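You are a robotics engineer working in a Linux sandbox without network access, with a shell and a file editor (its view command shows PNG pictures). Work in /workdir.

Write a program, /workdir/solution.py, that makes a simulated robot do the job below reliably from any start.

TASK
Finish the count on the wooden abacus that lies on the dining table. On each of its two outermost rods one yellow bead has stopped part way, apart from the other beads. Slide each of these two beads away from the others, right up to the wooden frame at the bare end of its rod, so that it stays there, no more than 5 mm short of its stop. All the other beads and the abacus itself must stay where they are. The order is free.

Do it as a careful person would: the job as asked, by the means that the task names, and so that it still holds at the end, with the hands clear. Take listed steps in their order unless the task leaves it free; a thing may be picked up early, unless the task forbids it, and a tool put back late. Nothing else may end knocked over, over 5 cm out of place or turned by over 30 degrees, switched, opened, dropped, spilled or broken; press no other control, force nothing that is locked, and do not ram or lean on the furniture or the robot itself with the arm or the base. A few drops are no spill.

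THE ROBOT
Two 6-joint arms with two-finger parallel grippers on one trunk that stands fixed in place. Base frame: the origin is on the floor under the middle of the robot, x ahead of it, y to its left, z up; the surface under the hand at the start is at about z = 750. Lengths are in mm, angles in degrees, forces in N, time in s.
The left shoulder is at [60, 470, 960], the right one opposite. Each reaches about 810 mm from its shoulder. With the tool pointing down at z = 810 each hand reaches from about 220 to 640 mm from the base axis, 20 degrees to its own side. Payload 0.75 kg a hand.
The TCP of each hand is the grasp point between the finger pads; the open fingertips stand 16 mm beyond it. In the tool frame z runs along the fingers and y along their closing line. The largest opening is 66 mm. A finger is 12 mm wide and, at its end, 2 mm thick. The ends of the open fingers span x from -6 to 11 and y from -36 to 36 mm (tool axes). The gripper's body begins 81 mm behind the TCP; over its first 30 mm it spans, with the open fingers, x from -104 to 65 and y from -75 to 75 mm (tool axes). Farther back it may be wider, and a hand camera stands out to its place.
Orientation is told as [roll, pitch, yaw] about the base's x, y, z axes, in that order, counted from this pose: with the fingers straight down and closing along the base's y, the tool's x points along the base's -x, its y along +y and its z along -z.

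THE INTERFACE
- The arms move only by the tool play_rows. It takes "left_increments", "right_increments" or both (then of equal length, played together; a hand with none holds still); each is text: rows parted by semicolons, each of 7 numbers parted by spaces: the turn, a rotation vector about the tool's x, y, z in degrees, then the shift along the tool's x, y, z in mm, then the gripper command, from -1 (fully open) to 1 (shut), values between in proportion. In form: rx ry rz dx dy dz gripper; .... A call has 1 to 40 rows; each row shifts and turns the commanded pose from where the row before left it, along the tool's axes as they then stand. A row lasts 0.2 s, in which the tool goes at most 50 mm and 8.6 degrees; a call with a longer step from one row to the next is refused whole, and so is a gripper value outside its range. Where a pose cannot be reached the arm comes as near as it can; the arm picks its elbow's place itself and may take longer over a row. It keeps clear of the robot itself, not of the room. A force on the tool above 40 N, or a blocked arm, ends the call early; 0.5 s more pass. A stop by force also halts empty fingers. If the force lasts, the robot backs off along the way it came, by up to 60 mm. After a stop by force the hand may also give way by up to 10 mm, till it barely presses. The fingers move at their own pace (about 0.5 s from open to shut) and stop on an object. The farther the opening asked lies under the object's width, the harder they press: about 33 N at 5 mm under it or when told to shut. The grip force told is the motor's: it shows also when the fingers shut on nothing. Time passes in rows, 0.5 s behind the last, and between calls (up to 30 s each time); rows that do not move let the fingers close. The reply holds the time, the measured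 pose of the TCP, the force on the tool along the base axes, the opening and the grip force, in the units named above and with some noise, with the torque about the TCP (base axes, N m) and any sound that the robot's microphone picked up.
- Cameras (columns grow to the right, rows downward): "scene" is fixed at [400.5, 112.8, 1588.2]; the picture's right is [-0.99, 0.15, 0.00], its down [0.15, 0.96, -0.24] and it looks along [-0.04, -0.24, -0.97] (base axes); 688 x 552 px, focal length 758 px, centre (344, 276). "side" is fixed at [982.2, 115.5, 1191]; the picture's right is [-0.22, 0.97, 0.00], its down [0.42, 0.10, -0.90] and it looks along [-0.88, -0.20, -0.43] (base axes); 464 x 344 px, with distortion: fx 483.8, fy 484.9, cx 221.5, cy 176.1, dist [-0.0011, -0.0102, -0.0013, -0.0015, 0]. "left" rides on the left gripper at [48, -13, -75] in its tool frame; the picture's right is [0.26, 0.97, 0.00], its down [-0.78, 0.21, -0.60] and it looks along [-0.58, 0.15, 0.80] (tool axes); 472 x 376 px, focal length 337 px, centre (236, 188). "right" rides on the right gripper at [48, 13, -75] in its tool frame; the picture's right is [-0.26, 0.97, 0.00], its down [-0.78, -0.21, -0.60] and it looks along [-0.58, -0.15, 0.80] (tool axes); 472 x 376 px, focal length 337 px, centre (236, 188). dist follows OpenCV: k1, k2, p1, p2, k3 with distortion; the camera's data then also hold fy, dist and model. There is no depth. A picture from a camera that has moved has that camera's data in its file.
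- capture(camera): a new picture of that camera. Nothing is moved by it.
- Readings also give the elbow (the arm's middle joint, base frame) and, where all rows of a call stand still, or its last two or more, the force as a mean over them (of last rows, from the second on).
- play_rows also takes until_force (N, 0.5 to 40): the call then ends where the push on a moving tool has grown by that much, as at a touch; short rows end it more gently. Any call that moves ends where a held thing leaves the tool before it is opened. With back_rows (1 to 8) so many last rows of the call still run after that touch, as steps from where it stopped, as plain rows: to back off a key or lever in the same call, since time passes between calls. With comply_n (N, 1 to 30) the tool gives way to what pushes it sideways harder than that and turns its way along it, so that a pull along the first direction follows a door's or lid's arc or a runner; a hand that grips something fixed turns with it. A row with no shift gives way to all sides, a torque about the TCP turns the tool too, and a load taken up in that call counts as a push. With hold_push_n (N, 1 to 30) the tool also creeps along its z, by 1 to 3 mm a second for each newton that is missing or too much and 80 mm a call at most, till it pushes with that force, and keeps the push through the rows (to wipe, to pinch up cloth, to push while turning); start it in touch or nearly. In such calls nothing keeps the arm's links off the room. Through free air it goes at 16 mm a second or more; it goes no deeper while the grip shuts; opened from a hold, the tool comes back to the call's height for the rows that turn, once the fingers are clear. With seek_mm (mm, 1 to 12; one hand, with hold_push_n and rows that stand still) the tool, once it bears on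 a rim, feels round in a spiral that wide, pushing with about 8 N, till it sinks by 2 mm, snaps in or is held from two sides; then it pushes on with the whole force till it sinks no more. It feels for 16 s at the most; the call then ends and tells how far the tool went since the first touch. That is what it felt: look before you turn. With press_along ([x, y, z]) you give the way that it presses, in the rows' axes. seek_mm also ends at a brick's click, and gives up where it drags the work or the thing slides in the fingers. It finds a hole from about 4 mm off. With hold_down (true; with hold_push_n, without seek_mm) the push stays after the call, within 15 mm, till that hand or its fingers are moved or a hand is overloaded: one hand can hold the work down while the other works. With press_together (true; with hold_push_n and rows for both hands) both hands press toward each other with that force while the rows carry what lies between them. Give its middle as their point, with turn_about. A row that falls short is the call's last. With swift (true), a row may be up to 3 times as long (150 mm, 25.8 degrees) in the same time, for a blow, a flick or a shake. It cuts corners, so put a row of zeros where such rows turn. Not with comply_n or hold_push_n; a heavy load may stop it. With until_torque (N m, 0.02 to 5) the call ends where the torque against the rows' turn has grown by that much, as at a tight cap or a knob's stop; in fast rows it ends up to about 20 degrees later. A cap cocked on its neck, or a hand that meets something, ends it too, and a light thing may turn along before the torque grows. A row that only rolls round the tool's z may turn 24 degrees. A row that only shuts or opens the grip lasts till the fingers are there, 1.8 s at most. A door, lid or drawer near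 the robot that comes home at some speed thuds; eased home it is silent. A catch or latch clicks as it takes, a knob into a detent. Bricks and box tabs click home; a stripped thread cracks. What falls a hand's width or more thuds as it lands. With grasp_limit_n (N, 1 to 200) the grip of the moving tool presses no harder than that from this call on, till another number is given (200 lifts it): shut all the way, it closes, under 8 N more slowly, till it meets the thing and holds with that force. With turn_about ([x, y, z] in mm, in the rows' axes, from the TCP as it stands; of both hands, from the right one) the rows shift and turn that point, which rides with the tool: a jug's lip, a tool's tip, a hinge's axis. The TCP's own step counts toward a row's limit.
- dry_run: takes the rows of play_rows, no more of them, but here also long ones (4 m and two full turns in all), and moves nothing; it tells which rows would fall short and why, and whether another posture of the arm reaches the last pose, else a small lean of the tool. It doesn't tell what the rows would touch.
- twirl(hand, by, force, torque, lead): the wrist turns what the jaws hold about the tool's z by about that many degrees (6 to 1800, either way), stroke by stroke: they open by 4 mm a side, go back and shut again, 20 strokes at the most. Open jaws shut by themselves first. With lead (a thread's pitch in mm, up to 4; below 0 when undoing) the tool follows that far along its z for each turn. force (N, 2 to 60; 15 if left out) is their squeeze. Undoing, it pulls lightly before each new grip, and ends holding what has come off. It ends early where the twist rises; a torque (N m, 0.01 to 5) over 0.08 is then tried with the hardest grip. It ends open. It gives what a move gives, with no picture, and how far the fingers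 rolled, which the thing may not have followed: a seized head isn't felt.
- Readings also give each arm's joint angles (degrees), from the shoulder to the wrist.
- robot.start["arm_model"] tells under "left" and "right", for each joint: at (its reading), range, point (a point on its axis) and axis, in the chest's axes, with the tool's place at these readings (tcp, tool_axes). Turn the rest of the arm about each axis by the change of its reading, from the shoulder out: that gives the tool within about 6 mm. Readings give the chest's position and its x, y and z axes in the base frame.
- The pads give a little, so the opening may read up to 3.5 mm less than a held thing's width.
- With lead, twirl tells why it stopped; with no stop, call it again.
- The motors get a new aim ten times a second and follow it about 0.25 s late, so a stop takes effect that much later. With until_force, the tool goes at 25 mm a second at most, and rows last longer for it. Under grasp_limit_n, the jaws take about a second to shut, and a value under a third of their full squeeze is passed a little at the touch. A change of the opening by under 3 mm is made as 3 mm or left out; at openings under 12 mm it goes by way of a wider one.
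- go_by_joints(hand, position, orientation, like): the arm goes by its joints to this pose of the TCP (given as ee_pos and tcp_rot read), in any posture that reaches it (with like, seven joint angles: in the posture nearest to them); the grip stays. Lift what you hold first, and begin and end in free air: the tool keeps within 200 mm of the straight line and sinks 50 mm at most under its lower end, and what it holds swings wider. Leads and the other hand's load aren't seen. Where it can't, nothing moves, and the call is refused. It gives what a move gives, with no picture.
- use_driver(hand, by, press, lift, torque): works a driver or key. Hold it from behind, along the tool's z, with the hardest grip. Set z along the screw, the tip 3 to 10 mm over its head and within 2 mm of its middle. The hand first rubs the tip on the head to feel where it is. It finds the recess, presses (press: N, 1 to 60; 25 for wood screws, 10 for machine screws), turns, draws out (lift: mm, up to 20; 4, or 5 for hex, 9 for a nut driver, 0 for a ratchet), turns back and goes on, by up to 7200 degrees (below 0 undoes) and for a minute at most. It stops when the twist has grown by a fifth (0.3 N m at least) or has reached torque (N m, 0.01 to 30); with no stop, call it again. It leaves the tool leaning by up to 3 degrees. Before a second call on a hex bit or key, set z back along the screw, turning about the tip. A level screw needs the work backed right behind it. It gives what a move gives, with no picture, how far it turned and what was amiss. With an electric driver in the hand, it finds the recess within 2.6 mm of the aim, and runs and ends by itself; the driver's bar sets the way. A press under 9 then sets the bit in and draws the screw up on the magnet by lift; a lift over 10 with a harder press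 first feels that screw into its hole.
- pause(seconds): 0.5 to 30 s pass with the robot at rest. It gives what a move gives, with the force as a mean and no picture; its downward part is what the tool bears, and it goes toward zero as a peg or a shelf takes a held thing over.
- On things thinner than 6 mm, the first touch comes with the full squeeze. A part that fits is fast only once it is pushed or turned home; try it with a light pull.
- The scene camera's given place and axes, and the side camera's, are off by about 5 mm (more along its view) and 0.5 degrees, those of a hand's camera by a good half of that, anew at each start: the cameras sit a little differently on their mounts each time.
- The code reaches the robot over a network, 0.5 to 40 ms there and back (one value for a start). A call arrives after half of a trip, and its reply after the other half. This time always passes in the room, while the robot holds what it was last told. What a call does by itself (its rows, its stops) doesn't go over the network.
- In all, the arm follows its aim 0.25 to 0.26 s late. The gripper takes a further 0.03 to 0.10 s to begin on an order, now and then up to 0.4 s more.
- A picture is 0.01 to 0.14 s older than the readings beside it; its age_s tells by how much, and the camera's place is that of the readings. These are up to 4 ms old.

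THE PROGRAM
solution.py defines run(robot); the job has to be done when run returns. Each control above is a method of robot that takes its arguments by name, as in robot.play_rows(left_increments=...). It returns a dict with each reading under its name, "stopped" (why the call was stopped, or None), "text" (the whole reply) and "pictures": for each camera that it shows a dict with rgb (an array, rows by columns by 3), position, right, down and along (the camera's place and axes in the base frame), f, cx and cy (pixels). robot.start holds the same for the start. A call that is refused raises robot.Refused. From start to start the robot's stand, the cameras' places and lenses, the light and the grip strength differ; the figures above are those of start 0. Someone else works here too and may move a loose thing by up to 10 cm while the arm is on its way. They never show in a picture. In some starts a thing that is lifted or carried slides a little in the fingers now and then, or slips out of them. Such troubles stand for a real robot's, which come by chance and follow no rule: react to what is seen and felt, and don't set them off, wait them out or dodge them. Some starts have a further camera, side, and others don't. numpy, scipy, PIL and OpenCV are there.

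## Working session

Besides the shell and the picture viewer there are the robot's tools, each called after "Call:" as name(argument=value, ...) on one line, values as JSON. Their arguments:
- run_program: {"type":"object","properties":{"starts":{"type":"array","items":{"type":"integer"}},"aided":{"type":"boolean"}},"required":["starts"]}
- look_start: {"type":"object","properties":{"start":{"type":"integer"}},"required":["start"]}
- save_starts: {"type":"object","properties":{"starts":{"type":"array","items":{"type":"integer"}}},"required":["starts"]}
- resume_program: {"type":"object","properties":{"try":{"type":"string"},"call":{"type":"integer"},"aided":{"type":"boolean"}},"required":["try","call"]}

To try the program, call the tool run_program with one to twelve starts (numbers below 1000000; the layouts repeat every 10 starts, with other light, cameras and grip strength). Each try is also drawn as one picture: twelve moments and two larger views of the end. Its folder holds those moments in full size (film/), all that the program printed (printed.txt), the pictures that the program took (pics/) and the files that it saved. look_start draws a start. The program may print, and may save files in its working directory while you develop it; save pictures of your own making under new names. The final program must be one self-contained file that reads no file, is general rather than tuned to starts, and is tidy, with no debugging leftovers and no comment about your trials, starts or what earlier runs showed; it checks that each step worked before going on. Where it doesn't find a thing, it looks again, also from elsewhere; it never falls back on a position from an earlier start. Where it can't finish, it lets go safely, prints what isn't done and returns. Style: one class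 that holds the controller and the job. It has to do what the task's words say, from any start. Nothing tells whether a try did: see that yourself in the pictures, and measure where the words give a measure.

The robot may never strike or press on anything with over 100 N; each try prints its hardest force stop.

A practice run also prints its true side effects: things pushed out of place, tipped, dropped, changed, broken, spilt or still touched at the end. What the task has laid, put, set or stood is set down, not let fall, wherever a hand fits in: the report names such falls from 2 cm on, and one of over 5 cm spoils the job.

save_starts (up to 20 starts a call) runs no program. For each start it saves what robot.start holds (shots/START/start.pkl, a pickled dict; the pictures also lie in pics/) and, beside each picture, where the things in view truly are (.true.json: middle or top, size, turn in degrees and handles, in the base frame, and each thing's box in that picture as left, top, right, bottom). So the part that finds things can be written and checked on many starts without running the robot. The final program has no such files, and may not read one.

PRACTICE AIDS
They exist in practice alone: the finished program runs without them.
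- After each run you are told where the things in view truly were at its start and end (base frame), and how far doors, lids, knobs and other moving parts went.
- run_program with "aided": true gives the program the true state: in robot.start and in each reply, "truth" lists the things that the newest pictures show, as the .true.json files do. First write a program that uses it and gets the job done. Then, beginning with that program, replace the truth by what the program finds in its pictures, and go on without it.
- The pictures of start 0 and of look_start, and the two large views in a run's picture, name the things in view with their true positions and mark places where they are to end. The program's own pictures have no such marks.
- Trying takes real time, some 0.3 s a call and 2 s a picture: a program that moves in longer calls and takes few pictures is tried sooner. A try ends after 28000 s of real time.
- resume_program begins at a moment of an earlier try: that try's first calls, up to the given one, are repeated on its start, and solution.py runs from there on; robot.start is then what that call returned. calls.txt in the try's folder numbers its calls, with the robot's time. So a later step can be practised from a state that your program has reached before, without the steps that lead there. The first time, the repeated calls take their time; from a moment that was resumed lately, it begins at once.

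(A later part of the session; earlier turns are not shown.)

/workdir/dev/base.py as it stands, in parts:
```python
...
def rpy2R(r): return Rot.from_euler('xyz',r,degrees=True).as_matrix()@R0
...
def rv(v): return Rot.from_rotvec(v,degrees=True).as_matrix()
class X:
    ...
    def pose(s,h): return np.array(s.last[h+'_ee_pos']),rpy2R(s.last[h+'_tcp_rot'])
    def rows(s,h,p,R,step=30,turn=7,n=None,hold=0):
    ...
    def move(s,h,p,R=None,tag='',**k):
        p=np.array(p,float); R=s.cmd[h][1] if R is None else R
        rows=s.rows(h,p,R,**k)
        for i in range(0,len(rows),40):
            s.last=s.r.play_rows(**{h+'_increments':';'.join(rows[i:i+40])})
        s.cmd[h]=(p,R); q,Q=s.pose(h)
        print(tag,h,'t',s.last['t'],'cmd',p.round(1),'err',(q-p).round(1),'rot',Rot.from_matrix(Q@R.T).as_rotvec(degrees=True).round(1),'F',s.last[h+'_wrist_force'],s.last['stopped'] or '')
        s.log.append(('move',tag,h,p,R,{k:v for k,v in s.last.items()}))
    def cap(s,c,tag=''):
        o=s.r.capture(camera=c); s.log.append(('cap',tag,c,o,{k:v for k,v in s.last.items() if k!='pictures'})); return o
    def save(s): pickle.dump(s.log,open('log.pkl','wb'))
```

View /workdir/runs/002_start0/film.png

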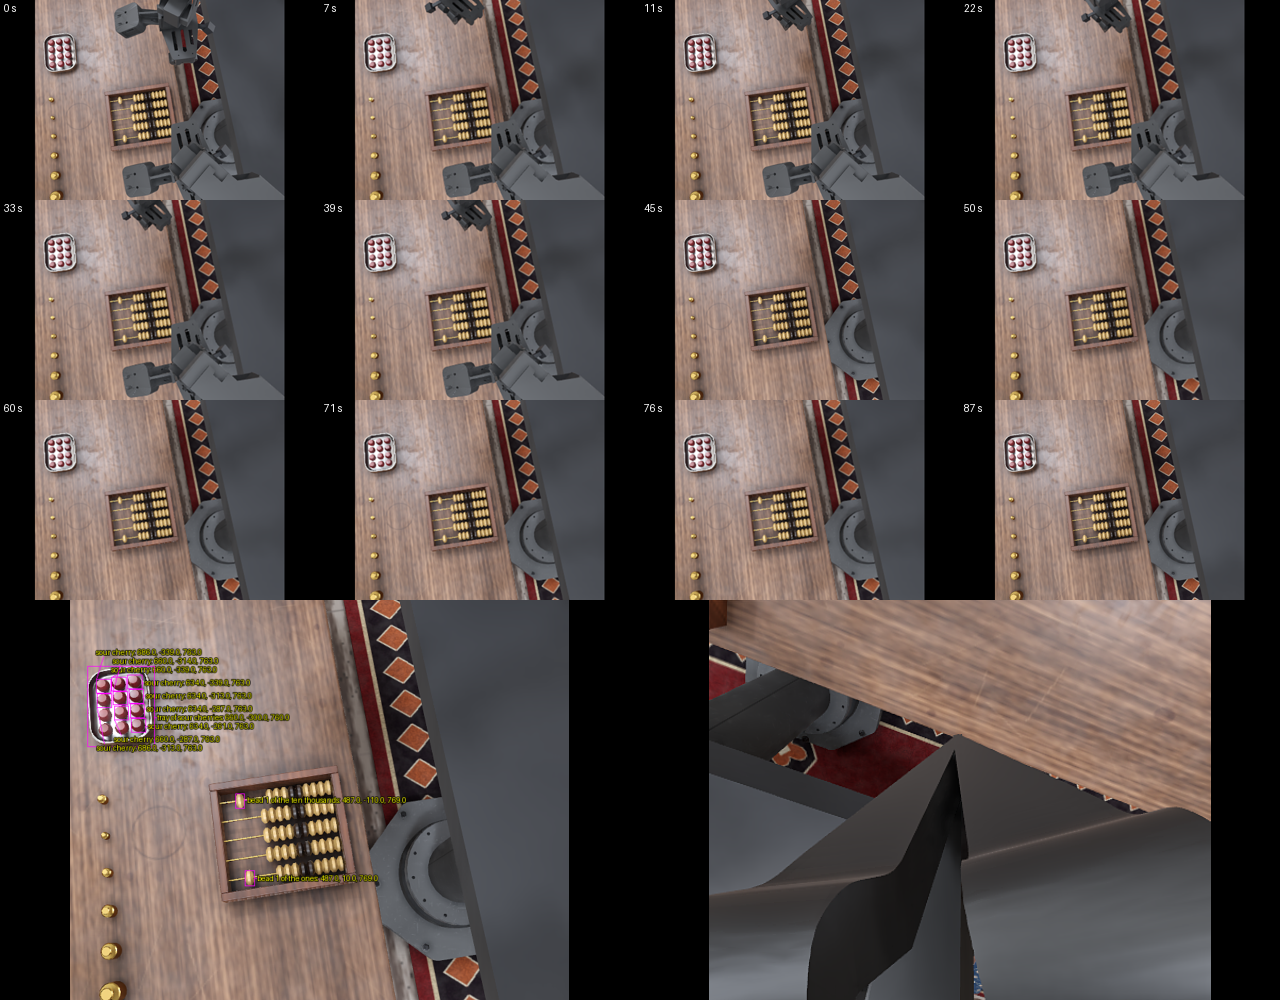

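```bash
cd /workdir; python3 - <<'E'
s=open('dev/base.py').read()
s=s.replace("    def cap(","""    def goto(s,h,p,R,tag='',**k):
        s.cmd[h]=s.pose(h); s.move(h,p,R,tag,**k)
    def cap(""")
open('dev/base.py','w').write(s)
E
cat > dev/e2.py <<'E'
def run(robot):
    x=X(robot)
    b={t['name']:np.array(t['centre']) for t in robot.start['truth']}
    for h,sg,name in(('right',-1,'bead 1 of the ten thousands'),('left',1,'bead 1 of the ones')):
        x.move(h,[400,sg*250,1000],rpy2R([0,0,-sg*90]),'turn'); print(x.last[h+'_joint angles'])
    x.cap('scene')
    for h,sg,name in(('right',-1,'bead 1 of the ten thousands'),('left',1,'bead 1 of the ones')):
        bead=b[name]
        for g in (-0.5,0,0.5,-1):
            x.g[h]=g; x.move(h,x.cmd[h][0],hold=4); x.cap(h,'g%.1f'%g); print(x.last[h+'_finger_gap'])
        for yaw in (90,175):
            R=rv([-sg*13,0,0])@rv([0,-22,0])@rpy2R([0,0,-sg*yaw])
            side=np.sign(R[1,1]*sg) if yaw>120 else -np.sign(R[0,1])
            for hgt in(120,70,30):
                tip=bead+[-18,-sg*6,hgt]
                p=tip-R@[0,34*side,16]
                if hgt==120: print(robot.dry_run(**{h+'_increments':';'.join(x.rows(h,p,R))})['text'])
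                x.move(h,p,R,'y%d h%d'%(yaw,hgt),hold=1); print(x.last[h+'_joint angles'])
                x.cap(h,'y%d h%d'%(yaw,hgt))
            x.cap('side')
            x.move(h,p+[0,0,90],R)
        x.move(h,[400,sg*300,1000],R)
    x.save()
E
cat dev/base.py dev/e2.py > solution.py
```

```text
(no output)
```

Call:
run_program(starts=[0], aided=true)

```text
start 0: the program ran to its end; ended at 51 s after 57 calls; force stops 0; side effects: none; picture: runs/003_start0/film.png
truly, at the start (base frame, mm): bead 1 of the ones middle [487.0, 10.0, 769.0], slid to 35.0 (shut 0.0, open 60.0); bead 1 of the ten thousands middle [487.0, -110.0, 769.0], slid to 35.0 (shut 0.0, open 60.0); bead 10 of the ten thousands middle [348.0, -110.0, 769.0], slid to 0.0 (shut 0.0, open 60.0); bead 9 of the ten thousands middle [360.0, -110.0, 769.0], slid to 0.0 (shut 0.0, open 60.0); bead 8 of the ten thousands middle [371.0, -110.0, 769.0], slid to 0.0 (shut 0.0, open 60.0); bead 10 of the thousands middle [348.0, -80.0, 769.0], slid to 0.0 (shut 0.0, open 60.0); bead 10 of the ones middle [348.0, 10.0, 769.0], slid to 0.0 (shut 0.0, open 60.0); bead 7 of the ten thousands middle [383.0, -110.0, 769.0], slid to 0.0 (shut 0.0, open 60.0); bead 9 of the thousands middle [360.0, -80.0, 769.0], slid to 0.0 (shut 0.0, open 60.0); bead 9 of the ones middle [360.0, 10.0, 769.0], slid to 0.0 (shut 0.0, open 60.0); bead 8 of the thousands middle [371.0, -80.0, 769.0], slid to 0.0 (shut 0.0, open 60.0); bead 8 of the ones middle [371.0, 10.0, 769.0], slid to 0.0 (shut 0.0, open 60.0); bead 6 of the ten thousands middle [394.0, -110.0, 769.0], slid to 0.0 (shut 0.0, open 60.0); bead 7 of the ones middle [383.0, 10.0, 769.0], slid to 0.0 (shut 0.0, open 60.0); bead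 7 of the thousands middle [383.0, -80.0, 769.0], slid to 0.0 (shut 0.0, open 60.0); bead 5 of the ten thousands middle [406.0, -110.0, 769.0], slid to 0.0 (shut 0.0, open 60.0)
truly, at the end (base frame, mm): bead 1 of the ones middle [487.0, 10.0, 769.0], slid to 35.0 (shut 0.0, open 60.0); bead 1 of the ten thousands middle [487.0, -110.0, 769.0], slid to 35.0 (shut 0.0, open 60.0); bead 6 of the ten thousands middle [394.0, -110.0, 769.0], slid to 0.0 (shut 0.0, open 60.0); bead 5 of the ten thousands middle [406.0, -110.0, 769.0], slid to 0.0 (shut 0.0, open 60.0); bead 7 of the ten thousands middle [383.0, -110.0, 769.0], slid to 0.0 (shut 0.0, open 60.0); bead 4 of the ten thousands middle [417.0, -110.0, 769.0], slid to 0.0 (shut 0.0, open 60.0); bead 8 of the ten thousands middle [371.0, -110.0, 769.0], slid to 0.0 (shut 0.0, open 60.0); bead 3 of the ten thousands middle [429.0, -110.0, 769.0], slid to 0.0 (shut 0.0, open 60.0); bead 9 of the ten thousands middle [360.0, -110.0, 769.0], slid to 0.0 (shut 0.0, open 60.0); bead 2 of the ten thousands middle [440.0, -110.0, 769.0], slid to 0.0 (shut 0.0, open 60.0); bead 10 of the ten thousands middle [348.0, -110.0, 769.0], slid to 0.0 (shut 0.0, open 60.0); bead 6 of the thousands middle [394.0, -80.0, 769.0], slid to 0.0 (shut 0.0, open 60.0); bead 5 of the thousands middle [406.0, -80.0, 769.0], slid to 0.0 (shut 0.0, open 60.0); bead 7 of the thousands middle [383.0, -80.0, 769.0], slid to 0.0 (shut 0.0, open 60.0); bead 4 of the thousands middle [417.0, -80.0, 769.0], slid to 0.0 (shut 0.0, open 60.0); bead 8 of the thousands middle [371.0, -80.0, 769.0], slid to 0.0 (shut 0.0, open 60.0)
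truly, parts that move: bead 1 of the ones slides from 0 (shut) to 60 (open) mm: 35 at the start, 35 to 35 on the way, 35 at the end; bead 1 of the ten thousands slides from 0 (shut) to 60 (open) mm: 35 at the start, 35 to 35 on the way, 35 at the end; bead 10 of the ten thousands slides from 0 (shut) to 60 (open) mm: 0 at the start, 0 to 0 on the way, 0 at the end; bead 9 of the ten thousands slides from 0 (shut) to 60 (open) mm: 0 at the start, 0 to 0 on the way, 0 at the end; bead 8 of the ten thousands slides from 0 (shut) to 60 (open) mm: 0 at the start, 0 to 0 on the way, 0 at the end; bead 10 of the thousands slides from 0 (shut) to 60 (open) mm: 0 at the start, 0 to 0 on the way, 0 at the end; bead 10 of the ones slides from 0 (shut) to 60 (open) mm: 0 at the start, 0 to 0 on the way, 0 at the end; bead 7 of the ten thousands slides from 0 (shut) to 60 (open) mm: 0 at the start, 0 to 0 on the way, 0 at the end
.4, 36.1, 0.0, 85.0, -9.1, 33.8, -39.9]
 right t 19.1 cmd [ 494.5 -110.2  915.9] err [ -2.7  -2.5 -20. ] rot [-1.2  1.6 -0.1] F [-1.1, -0.5, -7.4] 
every row is in reach
y175 h120 right t 22.5 cmd [465.8 -74.6 912.2] err [-0.3 -2.7 -7.7] rot [-0.5  0.6 -0.5] F [0.4, -1.7, -1.3] 
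[46.8, 30.4, 0.0, 79.6, -10.5, 47.0, -119.5]
y175 h70 right t 23.6 cmd [465.8 -74.6 862.2] err [1.7 3.1 6.1] rot [ 0.5 -0.6 -0.2] F [2.8, 3.1, 5.5] 
[47.1, 33.4, 0.0, 82.2, -12.2, 39.9, -117.4]
y175 h30 right t 24.7 cmd [465.8 -74.6 822.2] err [1.9 3.6 6.8] rot [ 0.5 -0.6 -0.2] F [3.8, 3.7, 5.7] 
[47.1, 37.2, 0.0, 83.9, -13.8, 34.6, -115.5]
 right t 25.9 cmd [465.8 -74.6 912.2] err [ -1.3   0.8 -19.4] rot [-1.3  1.2 -0.1] F [-1.6, -1.2, -9.2] 
 right t 28.2 cmd [ 400. -300. 1000.] err [ 0.5  1.8 -3.9] rot [0.2 0.4 0.1] F [12.4, 5.8, 0.5] 
 left t 29.9 cmd [ 400.  250. 1000.] err [ 0.5 -2.  -4. ] rot [-0.   0.7 -0. ] F [-0.8, -1.3, -3.9] 
49.9
 left t 31.6 cmd [ 400.  250. 1000.] err [ 0.6 -1.9 -3.8] rot [-0.2  0.7 -0. ] F [2.8, -3.3, -1.3] 
33.1
 left t 33.3 cmd [ 400.  250. 1000.] err [ 0.9 -1.8 -3.5] rot [-0.3  0.8 -0. ] F [2.5, -2.0, -1.7] 
17.1
 left t 35.2 cmd [ 400.  250. 1000.] err [ 1.1 -1.5 -3.1] rot [-0.2  0.7 -0. ] F [-0.2, 0.4, -4.8] 
65.8
every row is in reach
y90 h120 left t 37.9 cmd [494.5  10.2 915.9] err [-1.9  2.6  0.7] rot [-0.1  0.2 -0. ] F [-14.7, 17.3, 0.3] 
[49.2, 43.9, 0.0, 53.3, -9.6, 59.2, -35.1]
y90 h70 left t 39.0 cmd [494.5  10.2 865.9] err [ 0.8 -0.3  7.9] rot [-0.8 -0.3 -0. ] F [4.1, -4.9, 5.6] 
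[49.2, 46.4, 0.0, 57.2, -10.5, 52.1, -33.6]
y90 h30 left t 40.1 cmd [494.5  10.2 825.9] err [ 2.5 -1.5  8.4] rot [-0.7 -0.3 -0. ] F [4.2, -4.6, 6.3] 
[49.1, 49.7, 0.0, 58.7, -11.3, 47.4, -32.4]
 left t 41.3 cmd [494.5  10.2 915.9] err [ -2.6   0.9 -26.1] rot [1.4 1.4 0.2] F [-1.2, 1.6, -8.4] 
every row is in reach
y175 h120 left t 44.6 cmd [465.8 -25.4 912.2] err [0.6 1.8 3.8] rot [-0.4  0.1  0.2] F [-17.0, 23.6, -4.0] 
[53.7, 47.3, 0.0, 47.2, -11.4, 62.4, -115.3]
y175 h70 left t 45.7 cmd [465.8 -25.4 862.2] err [1.3 0.4 8.8] rot [-0.6 -0.2  0. ] F [4.3, -4.6, 6.1] 
[53.7, 49.3, 0.0, 52.2, -12.3, 55.2, -113.8]
y175 h30 left t 46.8 cmd [465.8 -25.4 822.2] err [ 1.9 -1.6  8.3] rot [-0.6 -0.2  0. ] F [3.0, -4.4, 6.4] 
[53.8, 52.6, 0.0, 53.9, -13.2, 50.3, -112.3]
 left t 48.0 cmd [465.8 -25.4 912.2] err [ -2.8   3.8 -24.3] rot [ 1.7  1.3 -0.2] F [-2.3, 2.3, -8.5] 
 left t 50.9 cmd [ 400.  300. 1000.] err [ 2.1 -2.6 -4.4] rot [-0.4  0.5 -0.3] F [12.4, -6.3, -0.8]
```

```bash
cd /workdir; python3 - <<'E'
import pickle,numpy as np,cv2
L=pickle.load(open('runs/003_start0/log.pkl','rb'))
caps=[l for l in L if l[0]=='cap']
print([(c[1],c[2]) for c in caps])
def row(h,pre): return np.hstack([c[3]['pictures'][h]['rgb'] for c in caps if c[2]==h and c[1].startswith(pre)][:3])
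m=np.vstack([row('right','y90'),row('right','y175'),row('left','y90'),row('left','y175')])
cv2.imwrite('dev/h.png',m[...,::-1])
m=np.hstack([c[3]['pictures']['side']['rgb'][100:,50:400] for c in caps if c[2]=='side'])
cv2.imwrite('dev/s.png',cv2.resize(m,None,fx=1.4,fy=1.4,interpolation=cv2.INTER_CUBIC)[...,::-1])
E
head -24 runs/003_start0/printed.txt | cut -c1-150
```

```text
[('', 'scene'), ('g-0.5', 'right'), ('g0.0', 'right'), ('g0.5', 'right'), ('g-1.0', 'right'), ('y90 h120', 'right'), ('y90 h70', 'right'), ('y90 h30', 'right'), ('', 'side'), ('y175 h120', 'right'), ('y175 h70', 'right'), ('y175 h30', 'right'), ('', 'side'), ('g-0.5', 'left'), ('g0.0', 'left'), ('g0.5', 'left'), ('g-1.0', 'left'), ('y90 h120', 'left'), ('y90 h70', 'left'), ('y90 h30', 'left'), ('', 'side'), ('y175 h120', 'left'), ('y175 h70', 'left'), ('y175 h30', 'left'), ('', 'side')]
turn right t 3.1 cmd [ 400. -250. 1000.] err [-0.8  2.5 -5.6] rot [-0.4  0.9 -0.1] F [13.5, 10.2, 3.8] 
[33.2, 10.5, 0.0, 89.1, 0.2, 81.4, -56.8]
turn left t 6.2 cmd [ 400.  250. 1000.] err [ 1.1 -3.8 -5.8] rot [0.2 0.9 0.2] F [15.1, -10.6, 2.5] 
[33.1, 10.9, 0.0, 88.6, 0.3, 81.4, -56.8]
 right t 8.0 cmd [ 400. -250. 1000.] err [-0.6  1.3 -6.6] rot [-0.3  0.9 -0. ] F [13.2, 9.2, 3.0] 
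49.9
 right t 9.9 cmd [ 400. -250. 1000.] err [-0.6  1.2 -6.4] rot [-0.3  0.9 -0. ] F [6.1, 4.1, -1.2] 
33.1
 right t 11.6 cmd [ 400. -250. 1000.] err [-0.6  1.1 -6.1] rot [-0.3  0.9 -0. ] F [5.7, 5.5, 0.2] 
17.1
 right t 13.7 cmd [ 400. -250. 1000.] err [-0.3  1.2 -6.2] rot [-0.2  0.7 -0. ] F [12.4, 8.7, 2.5] 
65.8
every row is in reach
y90 h120 right t 15.8 cmd [ 494.5 -110.2  915.9] err [-1.2 -0.3  1.5] rot [-0.1  0.3 -0. ] F [-12.2, -12.6, 0.1] 
[41.5, 28.6, 0.0, 80.1, -7.1, 46.9, -42.2]
y90 h70 right t 16.9 cmd [ 494.5 -110.2  865.9] err [0.2 1.  6.4] rot [ 0.5 -0.3  0.2] F [3.5, 2.7, 5.7] 
[41.5, 32.0, 0.0, 83.9, -8.1, 39.0, -41.0]
y90 h30 right t 18.0 cmd [ 494.5 -110.2  825.9] err [2.6 2.4 7. ] rot [ 0.4 -0.4  0.3] F [2.1, 2.7, 5.2] 
[41.4, 36.1, 0.0, 85.0, -9.1, 33.8, -39.9]
 right t 19.1 cmd [ 494.5 -110.2  915.9] err [ -2.7  -2.5 -20. ] rot [-1.2  1.6 -0.1] F [-1.1, -0.5, -7.4] 
every row is in reach
y175 h120 right t 22.5 cmd [465.8 -74.6 912.2] err [-0.3 -2.7 -7.7] rot [-0.5  0.6 -0.5] F [0.4, -1.7, -1.3] 
[46.8, 30.4, 0.0, 79.6, -10.5, 47.0, -119.5]
y175 h70 right t 23.6 cmd [465.8 -74.6 862.2] err [1.7 3.1 6.1] rot [ 0.5 -0.6 -0.2] F [2.8, 3.1, 5.5] 
```

View /workdir/dev/h.png

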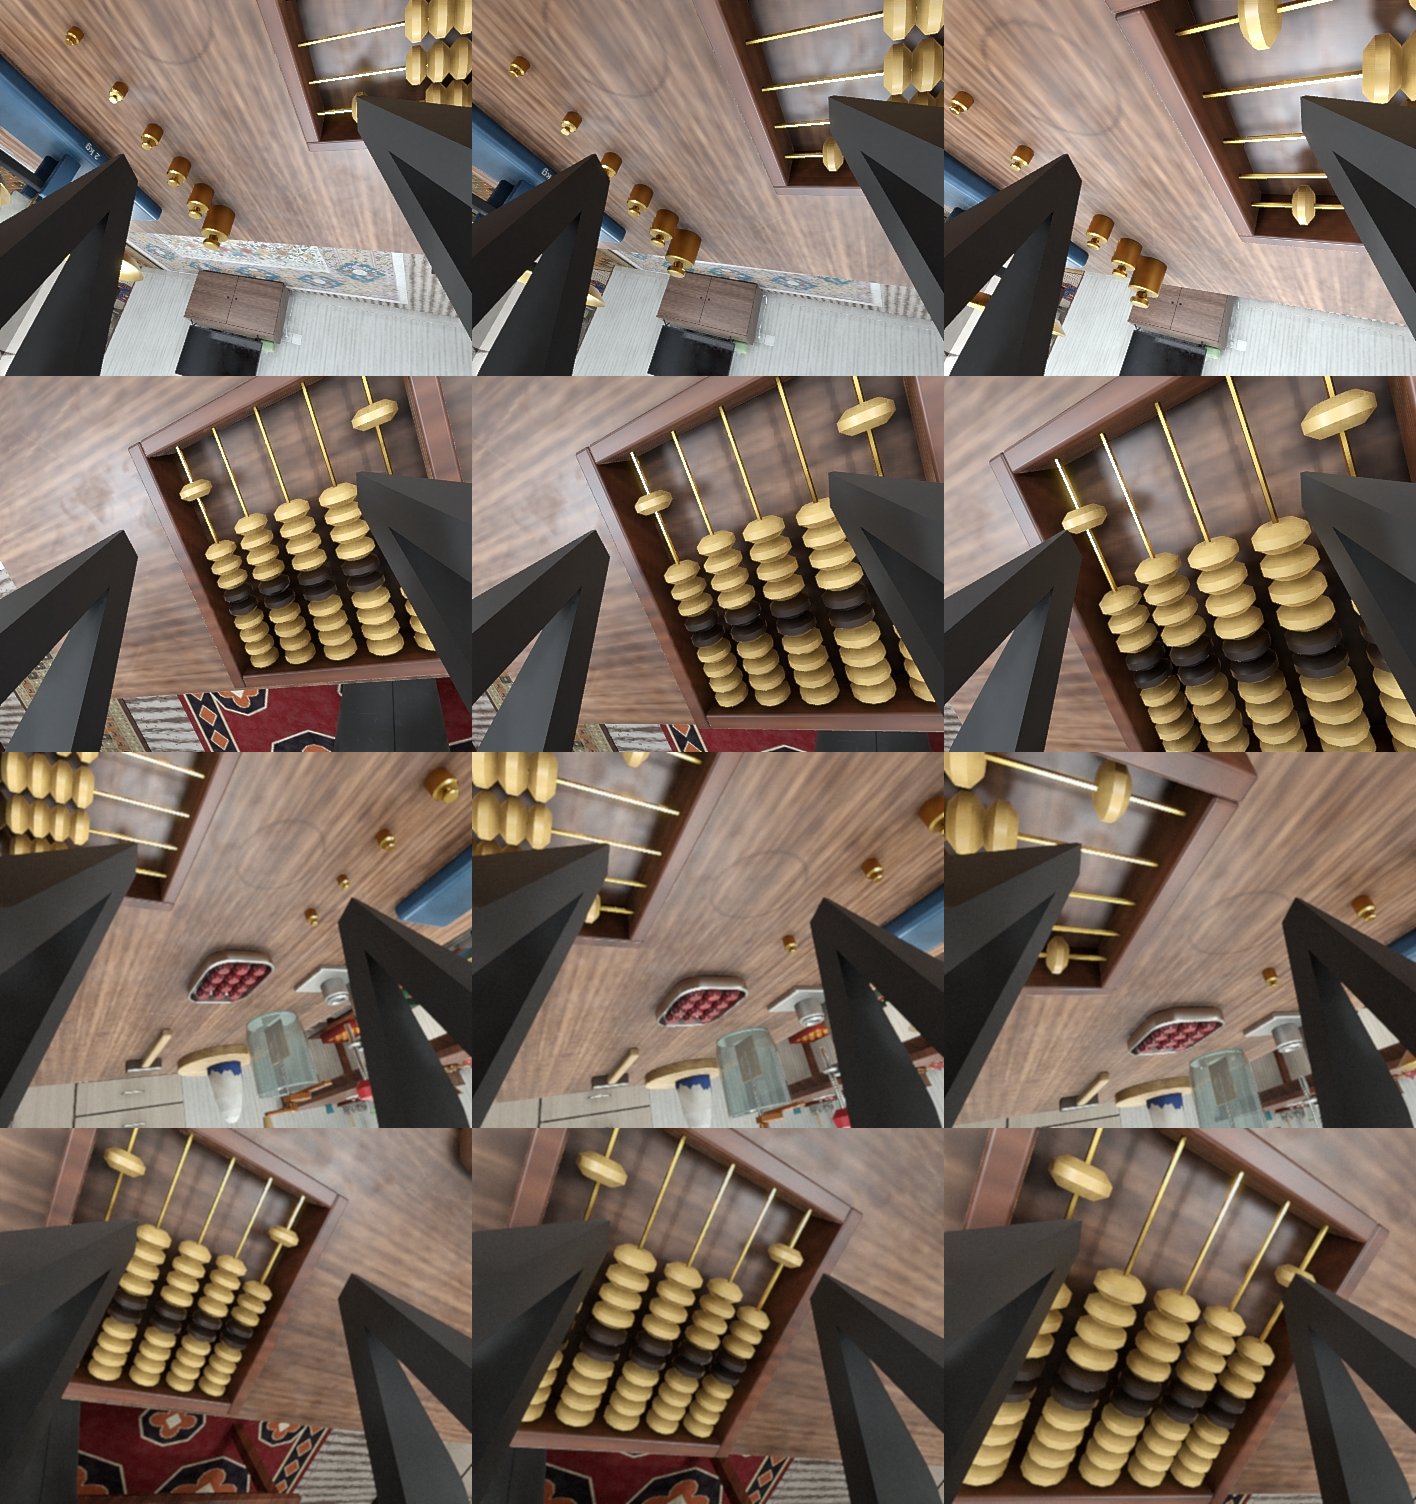

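View /workdir/dev/s.png

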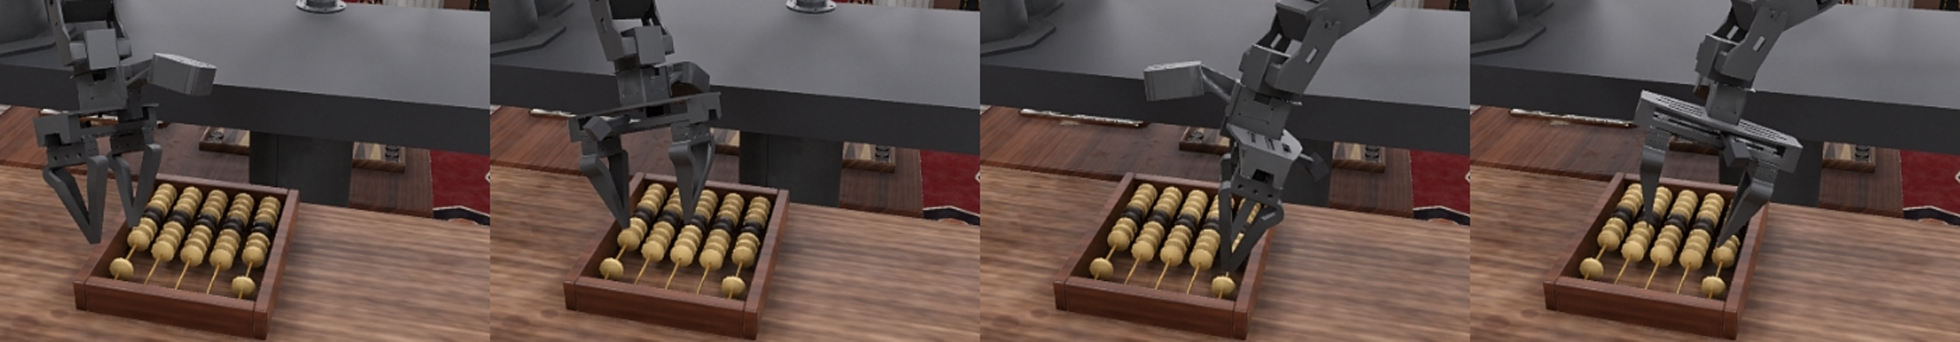

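```bash
cd /workdir; python3 - <<'E'
import pickle,numpy as np,cv2
L=pickle.load(open('runs/003_start0/log.pkl','rb'))
caps=[l for l in L if l[0]=='cap']
ims=[c[3]['pictures']['right']['rgb'] for c in caps if c[2]=='right' and c[1].startswith('g')]
ims=[ims[3],ims[1]]
m=np.hstack([cv2.resize((255*(i/255.)**0.55).astype(np.uint8),None,fx=2,fy=2,interpolation=cv2.INTER_CUBIC) for i in ims])
cv2.imwrite('dev/h.png',m[...,::-1])
E
```

```text
(no output)
```

View /workdir/dev/h.png

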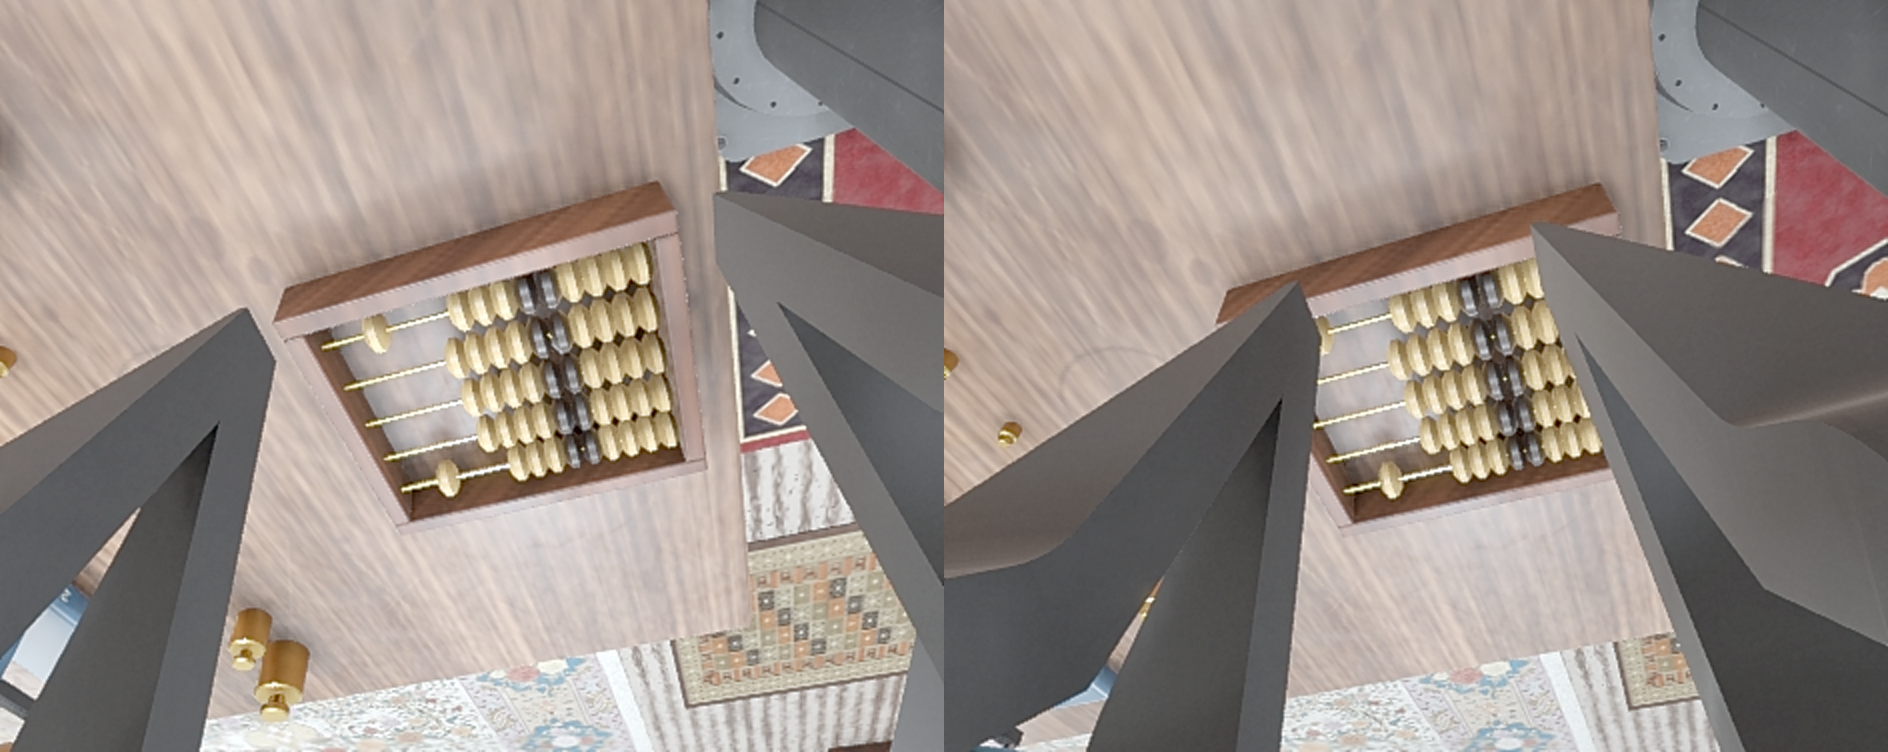

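```bash
cd /workdir; cat > dev/fing.py <<'E'
import pickle,numpy as np,cv2,sys
sys.path.insert(0,'dev'); from base import *
np.set_printoptions(suppress=True,precision=2)
for s in range(0,6):
    d=pickle.load(open(f'shots/{s}/start.pkl','rb'))
    for h in('left','right'):
        p=d['pictures'][h]; R=rpy2R(d[h+'_tcp_rot']); t=np.array(d[h+'_ee_pos'])
        C=np.array([p['right'],p['down'],p['along']]).T
        if s<2: print(h,R.T@(p['position']-t),np.round(R.T@C,4).T.tolist())
L=pickle.load(open('runs/003_start0/log.pkl','rb'))
caps=[l for l in L if l[0]=='cap' and l[2]=='right' and l[1].startswith('g')]
def cam(c):
    p=c[3]['pictures']['right'];d=c[4];R=rpy2R(d['right_tcp_rot']); t=np.array(d['right_ee_pos'])
    return R.T@(p['position']-t),R.T@np.array([p['right'],p['down'],p['along']]).T,p
def bp(c,u,v,y):
    o,C,p=cam(c); r=C@[(u-236)/p['f'],(v-188)/p['f'],1]; return o+r*(y-o[1])/r[1]
for c,y,pts in((caps[3],-32.9,[(247,309),(275,362),(0,542),(198,752),(218,422)]),(caps[3],32.9,[(717,194),(719,263),(944,325),(944,680),(777,301)]),
   (caps[1],-16.55,[(1297-944,287),(1319-944,337),(1060-944,548),(1288-944,752),(1281-944,396)]),(caps[1],16.55,[(1533-944,226),(1545-944,282),(1726-944,422),(1738-944,752),(1577-944,335)])):
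    print(y,[bp(c,u/2,v/2,y)[[0,2]] for u,v in pts])
# outer ridge: intersect the outer silhouette with the side plane of the finger
E
python3 dev/fing.py
```

```text
left [ 48.33 -13.6  -74.43] [[0.2578, 0.9662, 0.001], [-0.7742, 0.2072, -0.5979], [-0.5779, 0.1534, 0.8015]]
right [ 48.02  13.02 -74.41] [[-0.2542, 0.9671, -0.001], [-0.775, -0.2044, -0.598], [-0.5786, -0.1512, 0.8015]]
left [ 49.22 -12.85 -74.27] [[0.2557, 0.9667, 0.0002], [-0.7757, 0.2053, -0.5968], [-0.577, 0.1524, 0.8025]]
right [ 47.42  12.32 -74.8 ] [[-0.2553, 0.9668, -0.0003], [-0.7754, -0.2051, -0.5972], [-0.5775, -0.1522, 0.802]]
-32.9 [array([ 6.29, 11.36]), array([-3.56, 11.22]), array([ 17.24, -40.73]), array([-14.7 , -42.24]), array([ 2.01, -9.45])]
32.9 [array([10.6 ,  3.08]), array([0.81, 3.72]), array([ 21.3 , -42.42]), array([ -4.54, -49.3 ]), array([  7.39, -16.77])]
-16.55 [array([ 6.08, 11.  ]), array([-3.16, 11.48]), array([ 22.  , -48.45]), array([-13.88, -44.56]), array([  2.9 , -10.44])]
16.55 [array([16.45, -9.12]), array([ 11.83, -12.96]), array([ 36.65, -63.19]), array([ 23.69, -64.61]), array([ 20.45, -35.69])]
```

```bash
cd /workdir; cat > dev/fing2.py <<'E'
import pickle,numpy as np,cv2,sys
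from scipy.optimize import least_squares
from scipy.ndimage import map_coordinates
sys.path.insert(0,'dev'); from base import *
np.set_printoptions(suppress=True,precision=3,linewidth=150)
L=pickle.load(open('runs/003_start0/log.pkl','rb'))
caps=[l for l in L if l[0]=='cap' and l[2]!='side' and l[2]!='scene' and l[1].startswith('g')]
V=[]
for c in caps:
    h=c[2];p=c[3]['pictures'][h];d=c[4];R=rpy2R(d[h+'_tcp_rot']); t=np.array(d[h+'_ee_pos'])
    V.append(dict(h=h,o=R.T@(p['position']-t),C=R.T@np.array([p['right'],p['down'],p['along']]).T,f=p['f'],gap=d[h+'_finger_gap'],rgb=p['rgb']))
def segs(q,gap,h):
    w,sb,sa,sy,th,dz=q[:6]
    out=[]
    for s in(-1,1):
        y=s*gap/2; A=np.array([w/2,y,0]);B=np.array([-w/2,y,dz]);A2=A+[0,s*th,0]
        near = (s>0)==(h=='right')
        if not near or gap>30:
            out.append((A+(B-A)*.15,A+(B-A)*.85,6)); out.append((B+np.array([-sb,0,-1])*2,B+np.array([-sb,0,-1])*42,20))
        out.append((A2+np.array([sa,s*sy,-1])*2,A2+np.array([sa,s*sy,-1])*32,20))
    return out
def proj(q,v,P):
    i=v['h']=='right'
    X=(P-(v['o']-[1.4,0,11.3]+q[6+3*i:9+3*i]))@v['C']@rv(q[12+3*i:15+3*i]); return X[:,:2]/X[:,2:]*v['f']+[235.5,187.5]
def pts(q,v):
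    P=[];N=[]
    for a,b,n in segs(q,v['gap'],v['h']):
        u=proj(q,v,np.linspace(a,b,n)); t=u[-1]-u[0]; t/=np.linalg.norm(t); P.append(u);N.append(np.tile([-t[1],t[0]],(n,1)))
    return np.vstack(P),np.vstack(N)
# start from hand-picked points
q=np.array([9.7,.2,.2,.3,1,0]+[0]*12,float)
pick=[(3,-1,(247,309),(275,362),(0,446)),(3,1,(717,194),(719,263),(944,215)),(1,-1,(353,287),(375,337),(0,497)),(1,1,(589,226),(601,282),(944,303))]
def r0(z):
    qq=q.copy(); qq[0]=z[0];qq[9:12]=z[1:4];qq[3]=z[4];r=[]
    for k,s,A,B,E in pick:
        v=V[k];u=proj(qq,v,np.array([[z[0]/2,s*v['gap']/2,0],[-z[0]/2,s*v['gap']/2,0]])); r+=list((u-np.array([A,B])/2).ravel())
        u=proj(qq,v,np.array([[z[0]/2,s*(v['gap']/2+1),0],[z[0]/2+6,s*(v['gap']/2+1+30*z[4]),-30]]));t=u[1]-u[0];t/=np.linalg.norm(t);e=np.array(E)/2-u[0];r.append(t[0]*e[1]-t[1]*e[0])
    return r
z=least_squares(r0,[9.7,0,0,0,.3]);print(z.x,z.fun); q[0]=z.x[0];q[9:12]=z.x[1:4];q[3]=z.x[4]
for rad in(16,12,8,5,3,3):
    M=[]
    for v in V:
        P,N=pts(q,v); im=cv2.GaussianBlur(v['rgb'].astype(np.float32),(0,0),.7); o=np.arange(-rad,rad+.1,.25)
        S=P[:,None]+o[None,:,None]*N[:,None]
        pr=np.stack([map_coordinates(im[...,c],[S[...,1],S[...,0]],order=3,mode='nearest') for c in range(3)],-1)
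        g=np.linalg.norm(np.gradient(pr,axis=1),axis=2); k=g.argmax(1)
        ok=(P[:,0]>3)&(P[:,0]<468)&(P[:,1]<372)&(g.max(1)>2)
        M.append((P+o[k][:,None]*N,N,ok))
    def res(z): return np.concatenate([(((pts(z,v)[0]-m[0])*m[1]).sum(1))[m[2]] for v,m in zip(V,M)]+[z[12:]/.3])
    r=least_squares(res,q,loss='cauchy',f_scale=max(.5,rad/5));q=r.x;print(q,np.median(abs(r.fun)))
ims=[]
for v in V:
    im=v['rgb'].copy()
    for u in pts(q,v)[0]: cv2.circle(im,tuple(np.round(u).astype(int)),1,(0,255,0),-1)
    ims.append(im)
cv2.imwrite('dev/h.png',np.vstack([np.hstack(ims[1:4:2]),np.hstack(ims[5:8:2])])[...,::-1])
E
python3 dev/fing2.py
```

```text
[ 9.421 -1.646 -1.267  2.913  0.475] [-1.523 -0.388 -1.488 -0.88  -0.471 -0.965  0.704 -0.367 -1.581 -0.421  0.3   -2.019  0.632  0.271  3.562  0.271  0.381 -0.582  2.758  2.262]
[10.527  0.179  0.18   0.487  0.619 -1.208 -0.679 -2.727 -6.486 -1.244  0.813  0.831  0.107  0.407 -0.489 -0.216 -0.949  0.364] 0.7885940929886939
[10.025  0.215  0.163  0.523  1.067  0.068 -1.08  -4.658 -6.08  -2.215  1.916  1.681 -0.055  1.389 -0.146 -0.024 -1.695  0.126] 0.634601257134414
[ 9.793  0.224  0.162  0.523  1.416  0.109 -1.181 -4.837 -6.031 -2.423  2.296  1.958 -0.014  1.485 -0.07  -0.028 -1.97   0.029] 0.544622838638293
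[ 9.72   0.215  0.173  0.498  1.683  0.074 -0.787 -4.009 -6.165 -2.267  1.865  1.863 -0.036  1.009 -0.119  0.026 -1.723  0.048] 0.4556010342578398
[ 9.637  0.204  0.186  0.471  1.806  0.095 -0.426 -2.986 -6.335 -1.97   0.936  1.822 -0.021  0.444 -0.196  0.024 -1.184  0.12 ] 0.4147427113368307
[ 9.707  0.192  0.192  0.457  1.642  0.029 -0.223 -2.245 -6.479 -1.772  0.224  1.752 -0.014  0.046 -0.279  0.015 -0.776  0.197] 0.37431748824070016
```

View /workdir/dev/h.png

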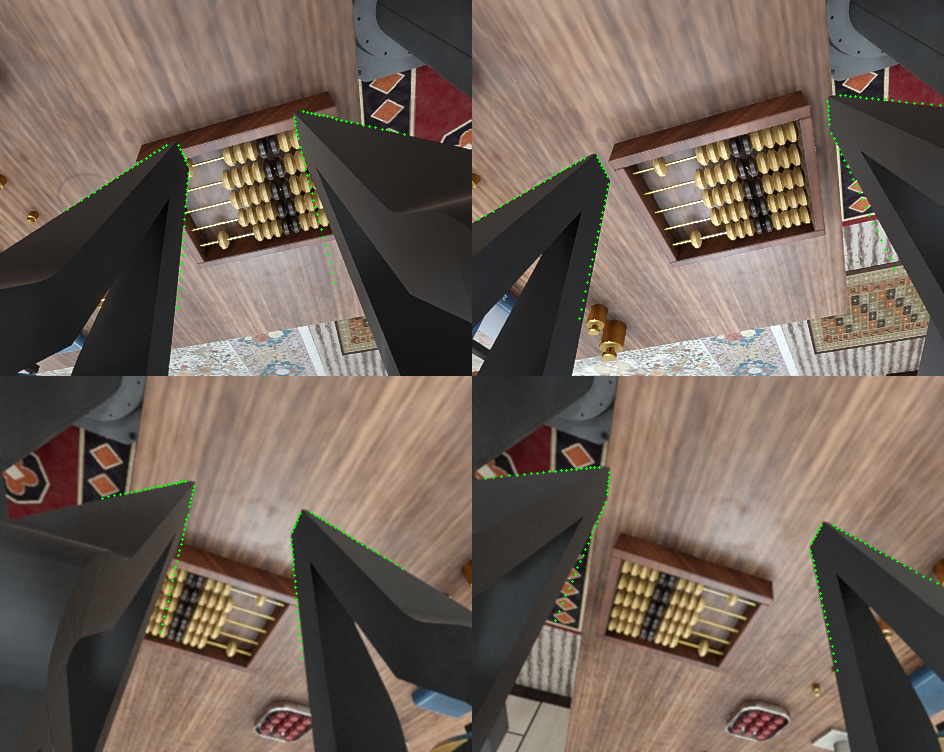

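```bash
cd /workdir; python3 - <<'E'
s=open('dev/fing2.py').read()
s=s.replace("y=s*gap/2;","y=s*(gap/2+q[19]);").replace("np.array([-sb,0,-1])","np.array([-sb,s*q[18],-1])")
s=s.replace("+[0]*12,float)","+[0]*12+[.1,0],float)").replace("z[12:]/.3","z[12:18]/.1").replace("for rad in(16,12,8,5,3,3)","q[7]=-1;q[8]=0;q[6]=-1\nfor rad in(16,16,12,12,8,8,5,3,3,3)")
open('dev/fing2.py','w').write(s)
E
python3 dev/fing2.py | tail -6
```

```text
[ 9.853  0.354  0.196  0.451  2.102  0.065 -0.18  -2.175 -5.969 -1.526 -0.802  2.194 -0.031 -0.002 -0.263  0.037 -0.168  0.173  0.098 -0.187] 0.3481984695243963
[ 9.814  0.359  0.197  0.448  2.096  0.092 -0.207 -2.16  -6.011 -1.525 -0.738  2.16  -0.015 -0.008 -0.268  0.022 -0.199  0.184  0.099 -0.179] 0.2641269400326747
[ 9.722  0.364  0.196  0.45   2.18   0.034 -0.24  -2.157 -5.933 -1.632 -0.595  2.28  -0.02  -0.006 -0.236  0.026 -0.302  0.166  0.101 -0.203] 0.25184955858567776
[ 9.678  0.368  0.195  0.452  2.171 -0.047 -0.276 -2.129 -5.902 -1.732 -0.453  2.375 -0.016 -0.015 -0.224  0.023 -0.396  0.173  0.102 -0.219] 0.22707221433107688
[ 9.688  0.368  0.195  0.453  2.102 -0.116 -0.292 -2.142 -5.926 -1.73  -0.468  2.336 -0.017 -0.007 -0.231  0.021 -0.386  0.19   0.102 -0.219] 0.2446823707839456
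[ 9.664  0.369  0.196  0.451  2.137 -0.097 -0.298 -2.131 -5.904 -1.745 -0.458  2.364 -0.015 -0.011 -0.222  0.021 -0.393  0.185  0.102 -0.225] 0.2485992023423144
```

View /workdir/dev/h.png

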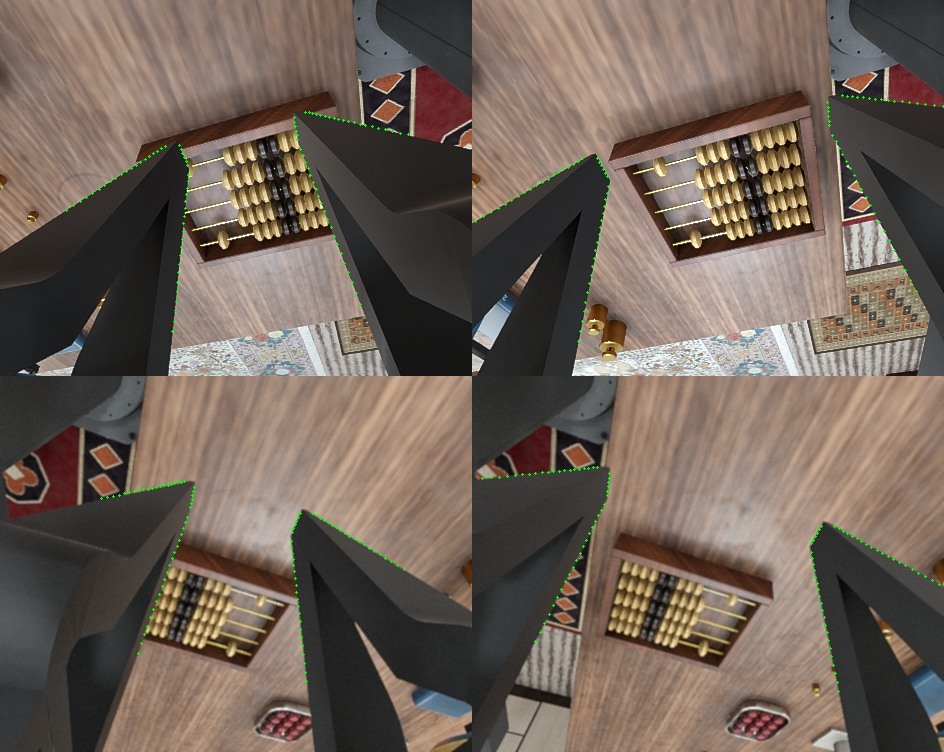

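```bash
cd /workdir; python3 - <<'E'
import pickle,numpy as np,cv2,json
np.set_printoptions(suppress=True,precision=0,linewidth=150)
def Y(rgb):
    r,g,b=rgb.astype(np.float32).transpose(2,0,1); return (g-b)-.45*(r-g)
ims=[]
for s in range(20):
    d=pickle.load(open(f'shots/{s}/start.pkl','rb'))
    o=[]
    for c in('scene','left','right'):
        rgb=d['pictures'][c]['rgb'];y=Y(rgb)
        r,g,b=rgb.astype(float).transpose(2,0,1)
        t=(r>g*1.1)&(r>90)&(y<25)&(g>b*0.95)&(r<1.7*g)
        o.append('%s tab %s Y %3.0f sd %2.0f bead %3.0f'%(c[0],np.median(rgb[t],0),np.median(y[t]),y[t].std(),np.percentile(y,99.3)))
        if s in(3,6,12,13) and c!='right': ims.append(cv2.resize(np.clip(y*2.5+60,0,255).astype(np.uint8),(472,376)))
    print(s,' | '.join(o))
L=pickle.load(open('runs/003_start0/log.pkl','rb'))
for c in L:
    if c[0]=='cap' and c[1] in('y175 h30','y175 h120'): ims.append(np.clip(Y(c[3]['pictures'][c[2]]['rgb'])*2.5+60,0,255).astype(np.uint8))
cv2.imwrite('dev/h.png',np.vstack([np.hstack(ims[i:i+4]) for i in(0,4,8)]))
E
```

```text
0 s tab [156. 134. 124.] Y  -0 sd  4 bead  43 | l tab [145. 121. 106.] Y   4 sd  3 bead  42 | r tab [157. 133. 119.] Y   2 sd  4 bead  51
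1 s tab [160. 133. 122.] Y  -1 sd  4 bead  41 | l tab [148. 122. 108.] Y   2 sd  3 bead  50 | r tab [155. 126. 112.] Y   1 sd  4 bead  56
2 s tab [144. 123. 112.] Y   2 sd  4 bead  63 | l tab [152. 123. 107.] Y   2 sd  4 bead  40 | r tab [178. 144. 128.] Y  -0 sd  4 bead  51
3 s tab [179. 148. 133.] Y   1 sd  4 bead  50 | l tab [157. 129. 116.] Y   1 sd  4 bead  45 | r tab [184. 148. 131.] Y   1 sd  4 bead  38
4 s tab [156. 129. 117.] Y   1 sd  3 bead  45 | l tab [139. 117. 109.] Y  -2 sd  5 bead  51 | r tab [173. 139. 122.] Y   0 sd  4 bead  56
5 s tab [196. 170. 155.] Y   3 sd  4 bead  55 | l tab [171. 150. 133.] Y   9 sd  4 bead  71 | r tab [170. 141. 125.] Y   1 sd  4 bead  40
6 s tab [138. 113.  99.] Y   2 sd  4 bead  55 | l tab [156. 127. 112.] Y   1 sd  4 bead  40 | r tab [151. 127. 114.] Y   2 sd  4 bead  42
7 s tab [153. 127. 112.] Y   4 sd  4 bead  45 | l tab [147. 120. 105.] Y   3 sd  3 bead  61 | r tab [142. 119. 104.] Y   5 sd  4 bead  58
8 s tab [175. 145. 129.] Y   2 sd  4 bead  52 | l tab [161. 134. 121.] Y   2 sd  4 bead  46 | r tab [173. 141. 123.] Y   3 sd  4 bead  54
9 s tab [150. 126. 112.] Y   4 sd  4 bead  66 | l tab [158. 130. 115.] Y   2 sd  3 bead  42 | r tab [159. 133. 121.] Y   0 sd  4 bead  52
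10 s tab [154. 133. 122.] Y   1 sd  3 bead  47 | l tab [137. 116. 105.] Y   2 sd  4 bead  39 | r tab [144. 123. 112.] Y   2 sd  4 bead  50
11 s tab [154. 129. 115.] Y   3 sd  4 bead  45 | l tab [169. 140. 123.] Y   3 sd  4 bead  48 | r tab [164. 135. 118.] Y   3 sd  4 bead  59
12 s tab [167. 135. 120.] Y   1 sd  3 bead  44 | l tab [188. 161. 145.] Y   3 sd  4 bead  48 | r tab [160. 134. 122.] Y  -0 sd  5 bead  53
13 s tab [159. 130. 115.] Y   1 sd  3 bead  46 | l tab [183. 152. 138.] Y   0 sd  4 bead  48 | r tab [161. 131. 111.] Y   6 sd  3 bead  44
14 s tab [172. 145. 126.] Y   6 sd  4 bead  51 | l tab [169. 140. 118.] Y   8 sd  3 bead  66 | r tab [161. 134. 113.] Y   7 sd  4 bead  61
15 s tab [150. 128. 114.] Y   4 sd  3 bead  49 | l tab [161. 131. 114.] Y   4 sd  4 bead  58 | r tab [150. 125. 110.] Y   3 sd  3 bead  37
16 s tab [145. 122. 106.] Y   6 sd  4 bead  74 | l tab [152. 111.  88.] Y   4 sd  4 bead  40 | r tab [162. 127. 105.] Y   5 sd  3 bead  55
17 s tab [160. 133. 120.] Y  -0 sd  4 bead  41 | l tab [172. 143. 130.] Y  -0 sd  4 bead  59 | r tab [200. 169. 151.] Y   4 sd  5 bead  69
18 s tab [138. 113.  98.] Y   3 sd  4 bead  45 | l tab [213. 171. 148.] Y   3 sd  5 bead  63 | r tab [164. 130. 112.] Y   2 sd  4 bead  38
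19 s tab [170. 141. 127.] Y   1 sd  4 bead  45 | l tab [163. 136. 124.] Y   0 sd  4 bead  42 | r tab [141. 116. 104.] Y   1 sd  5 bead  36
```

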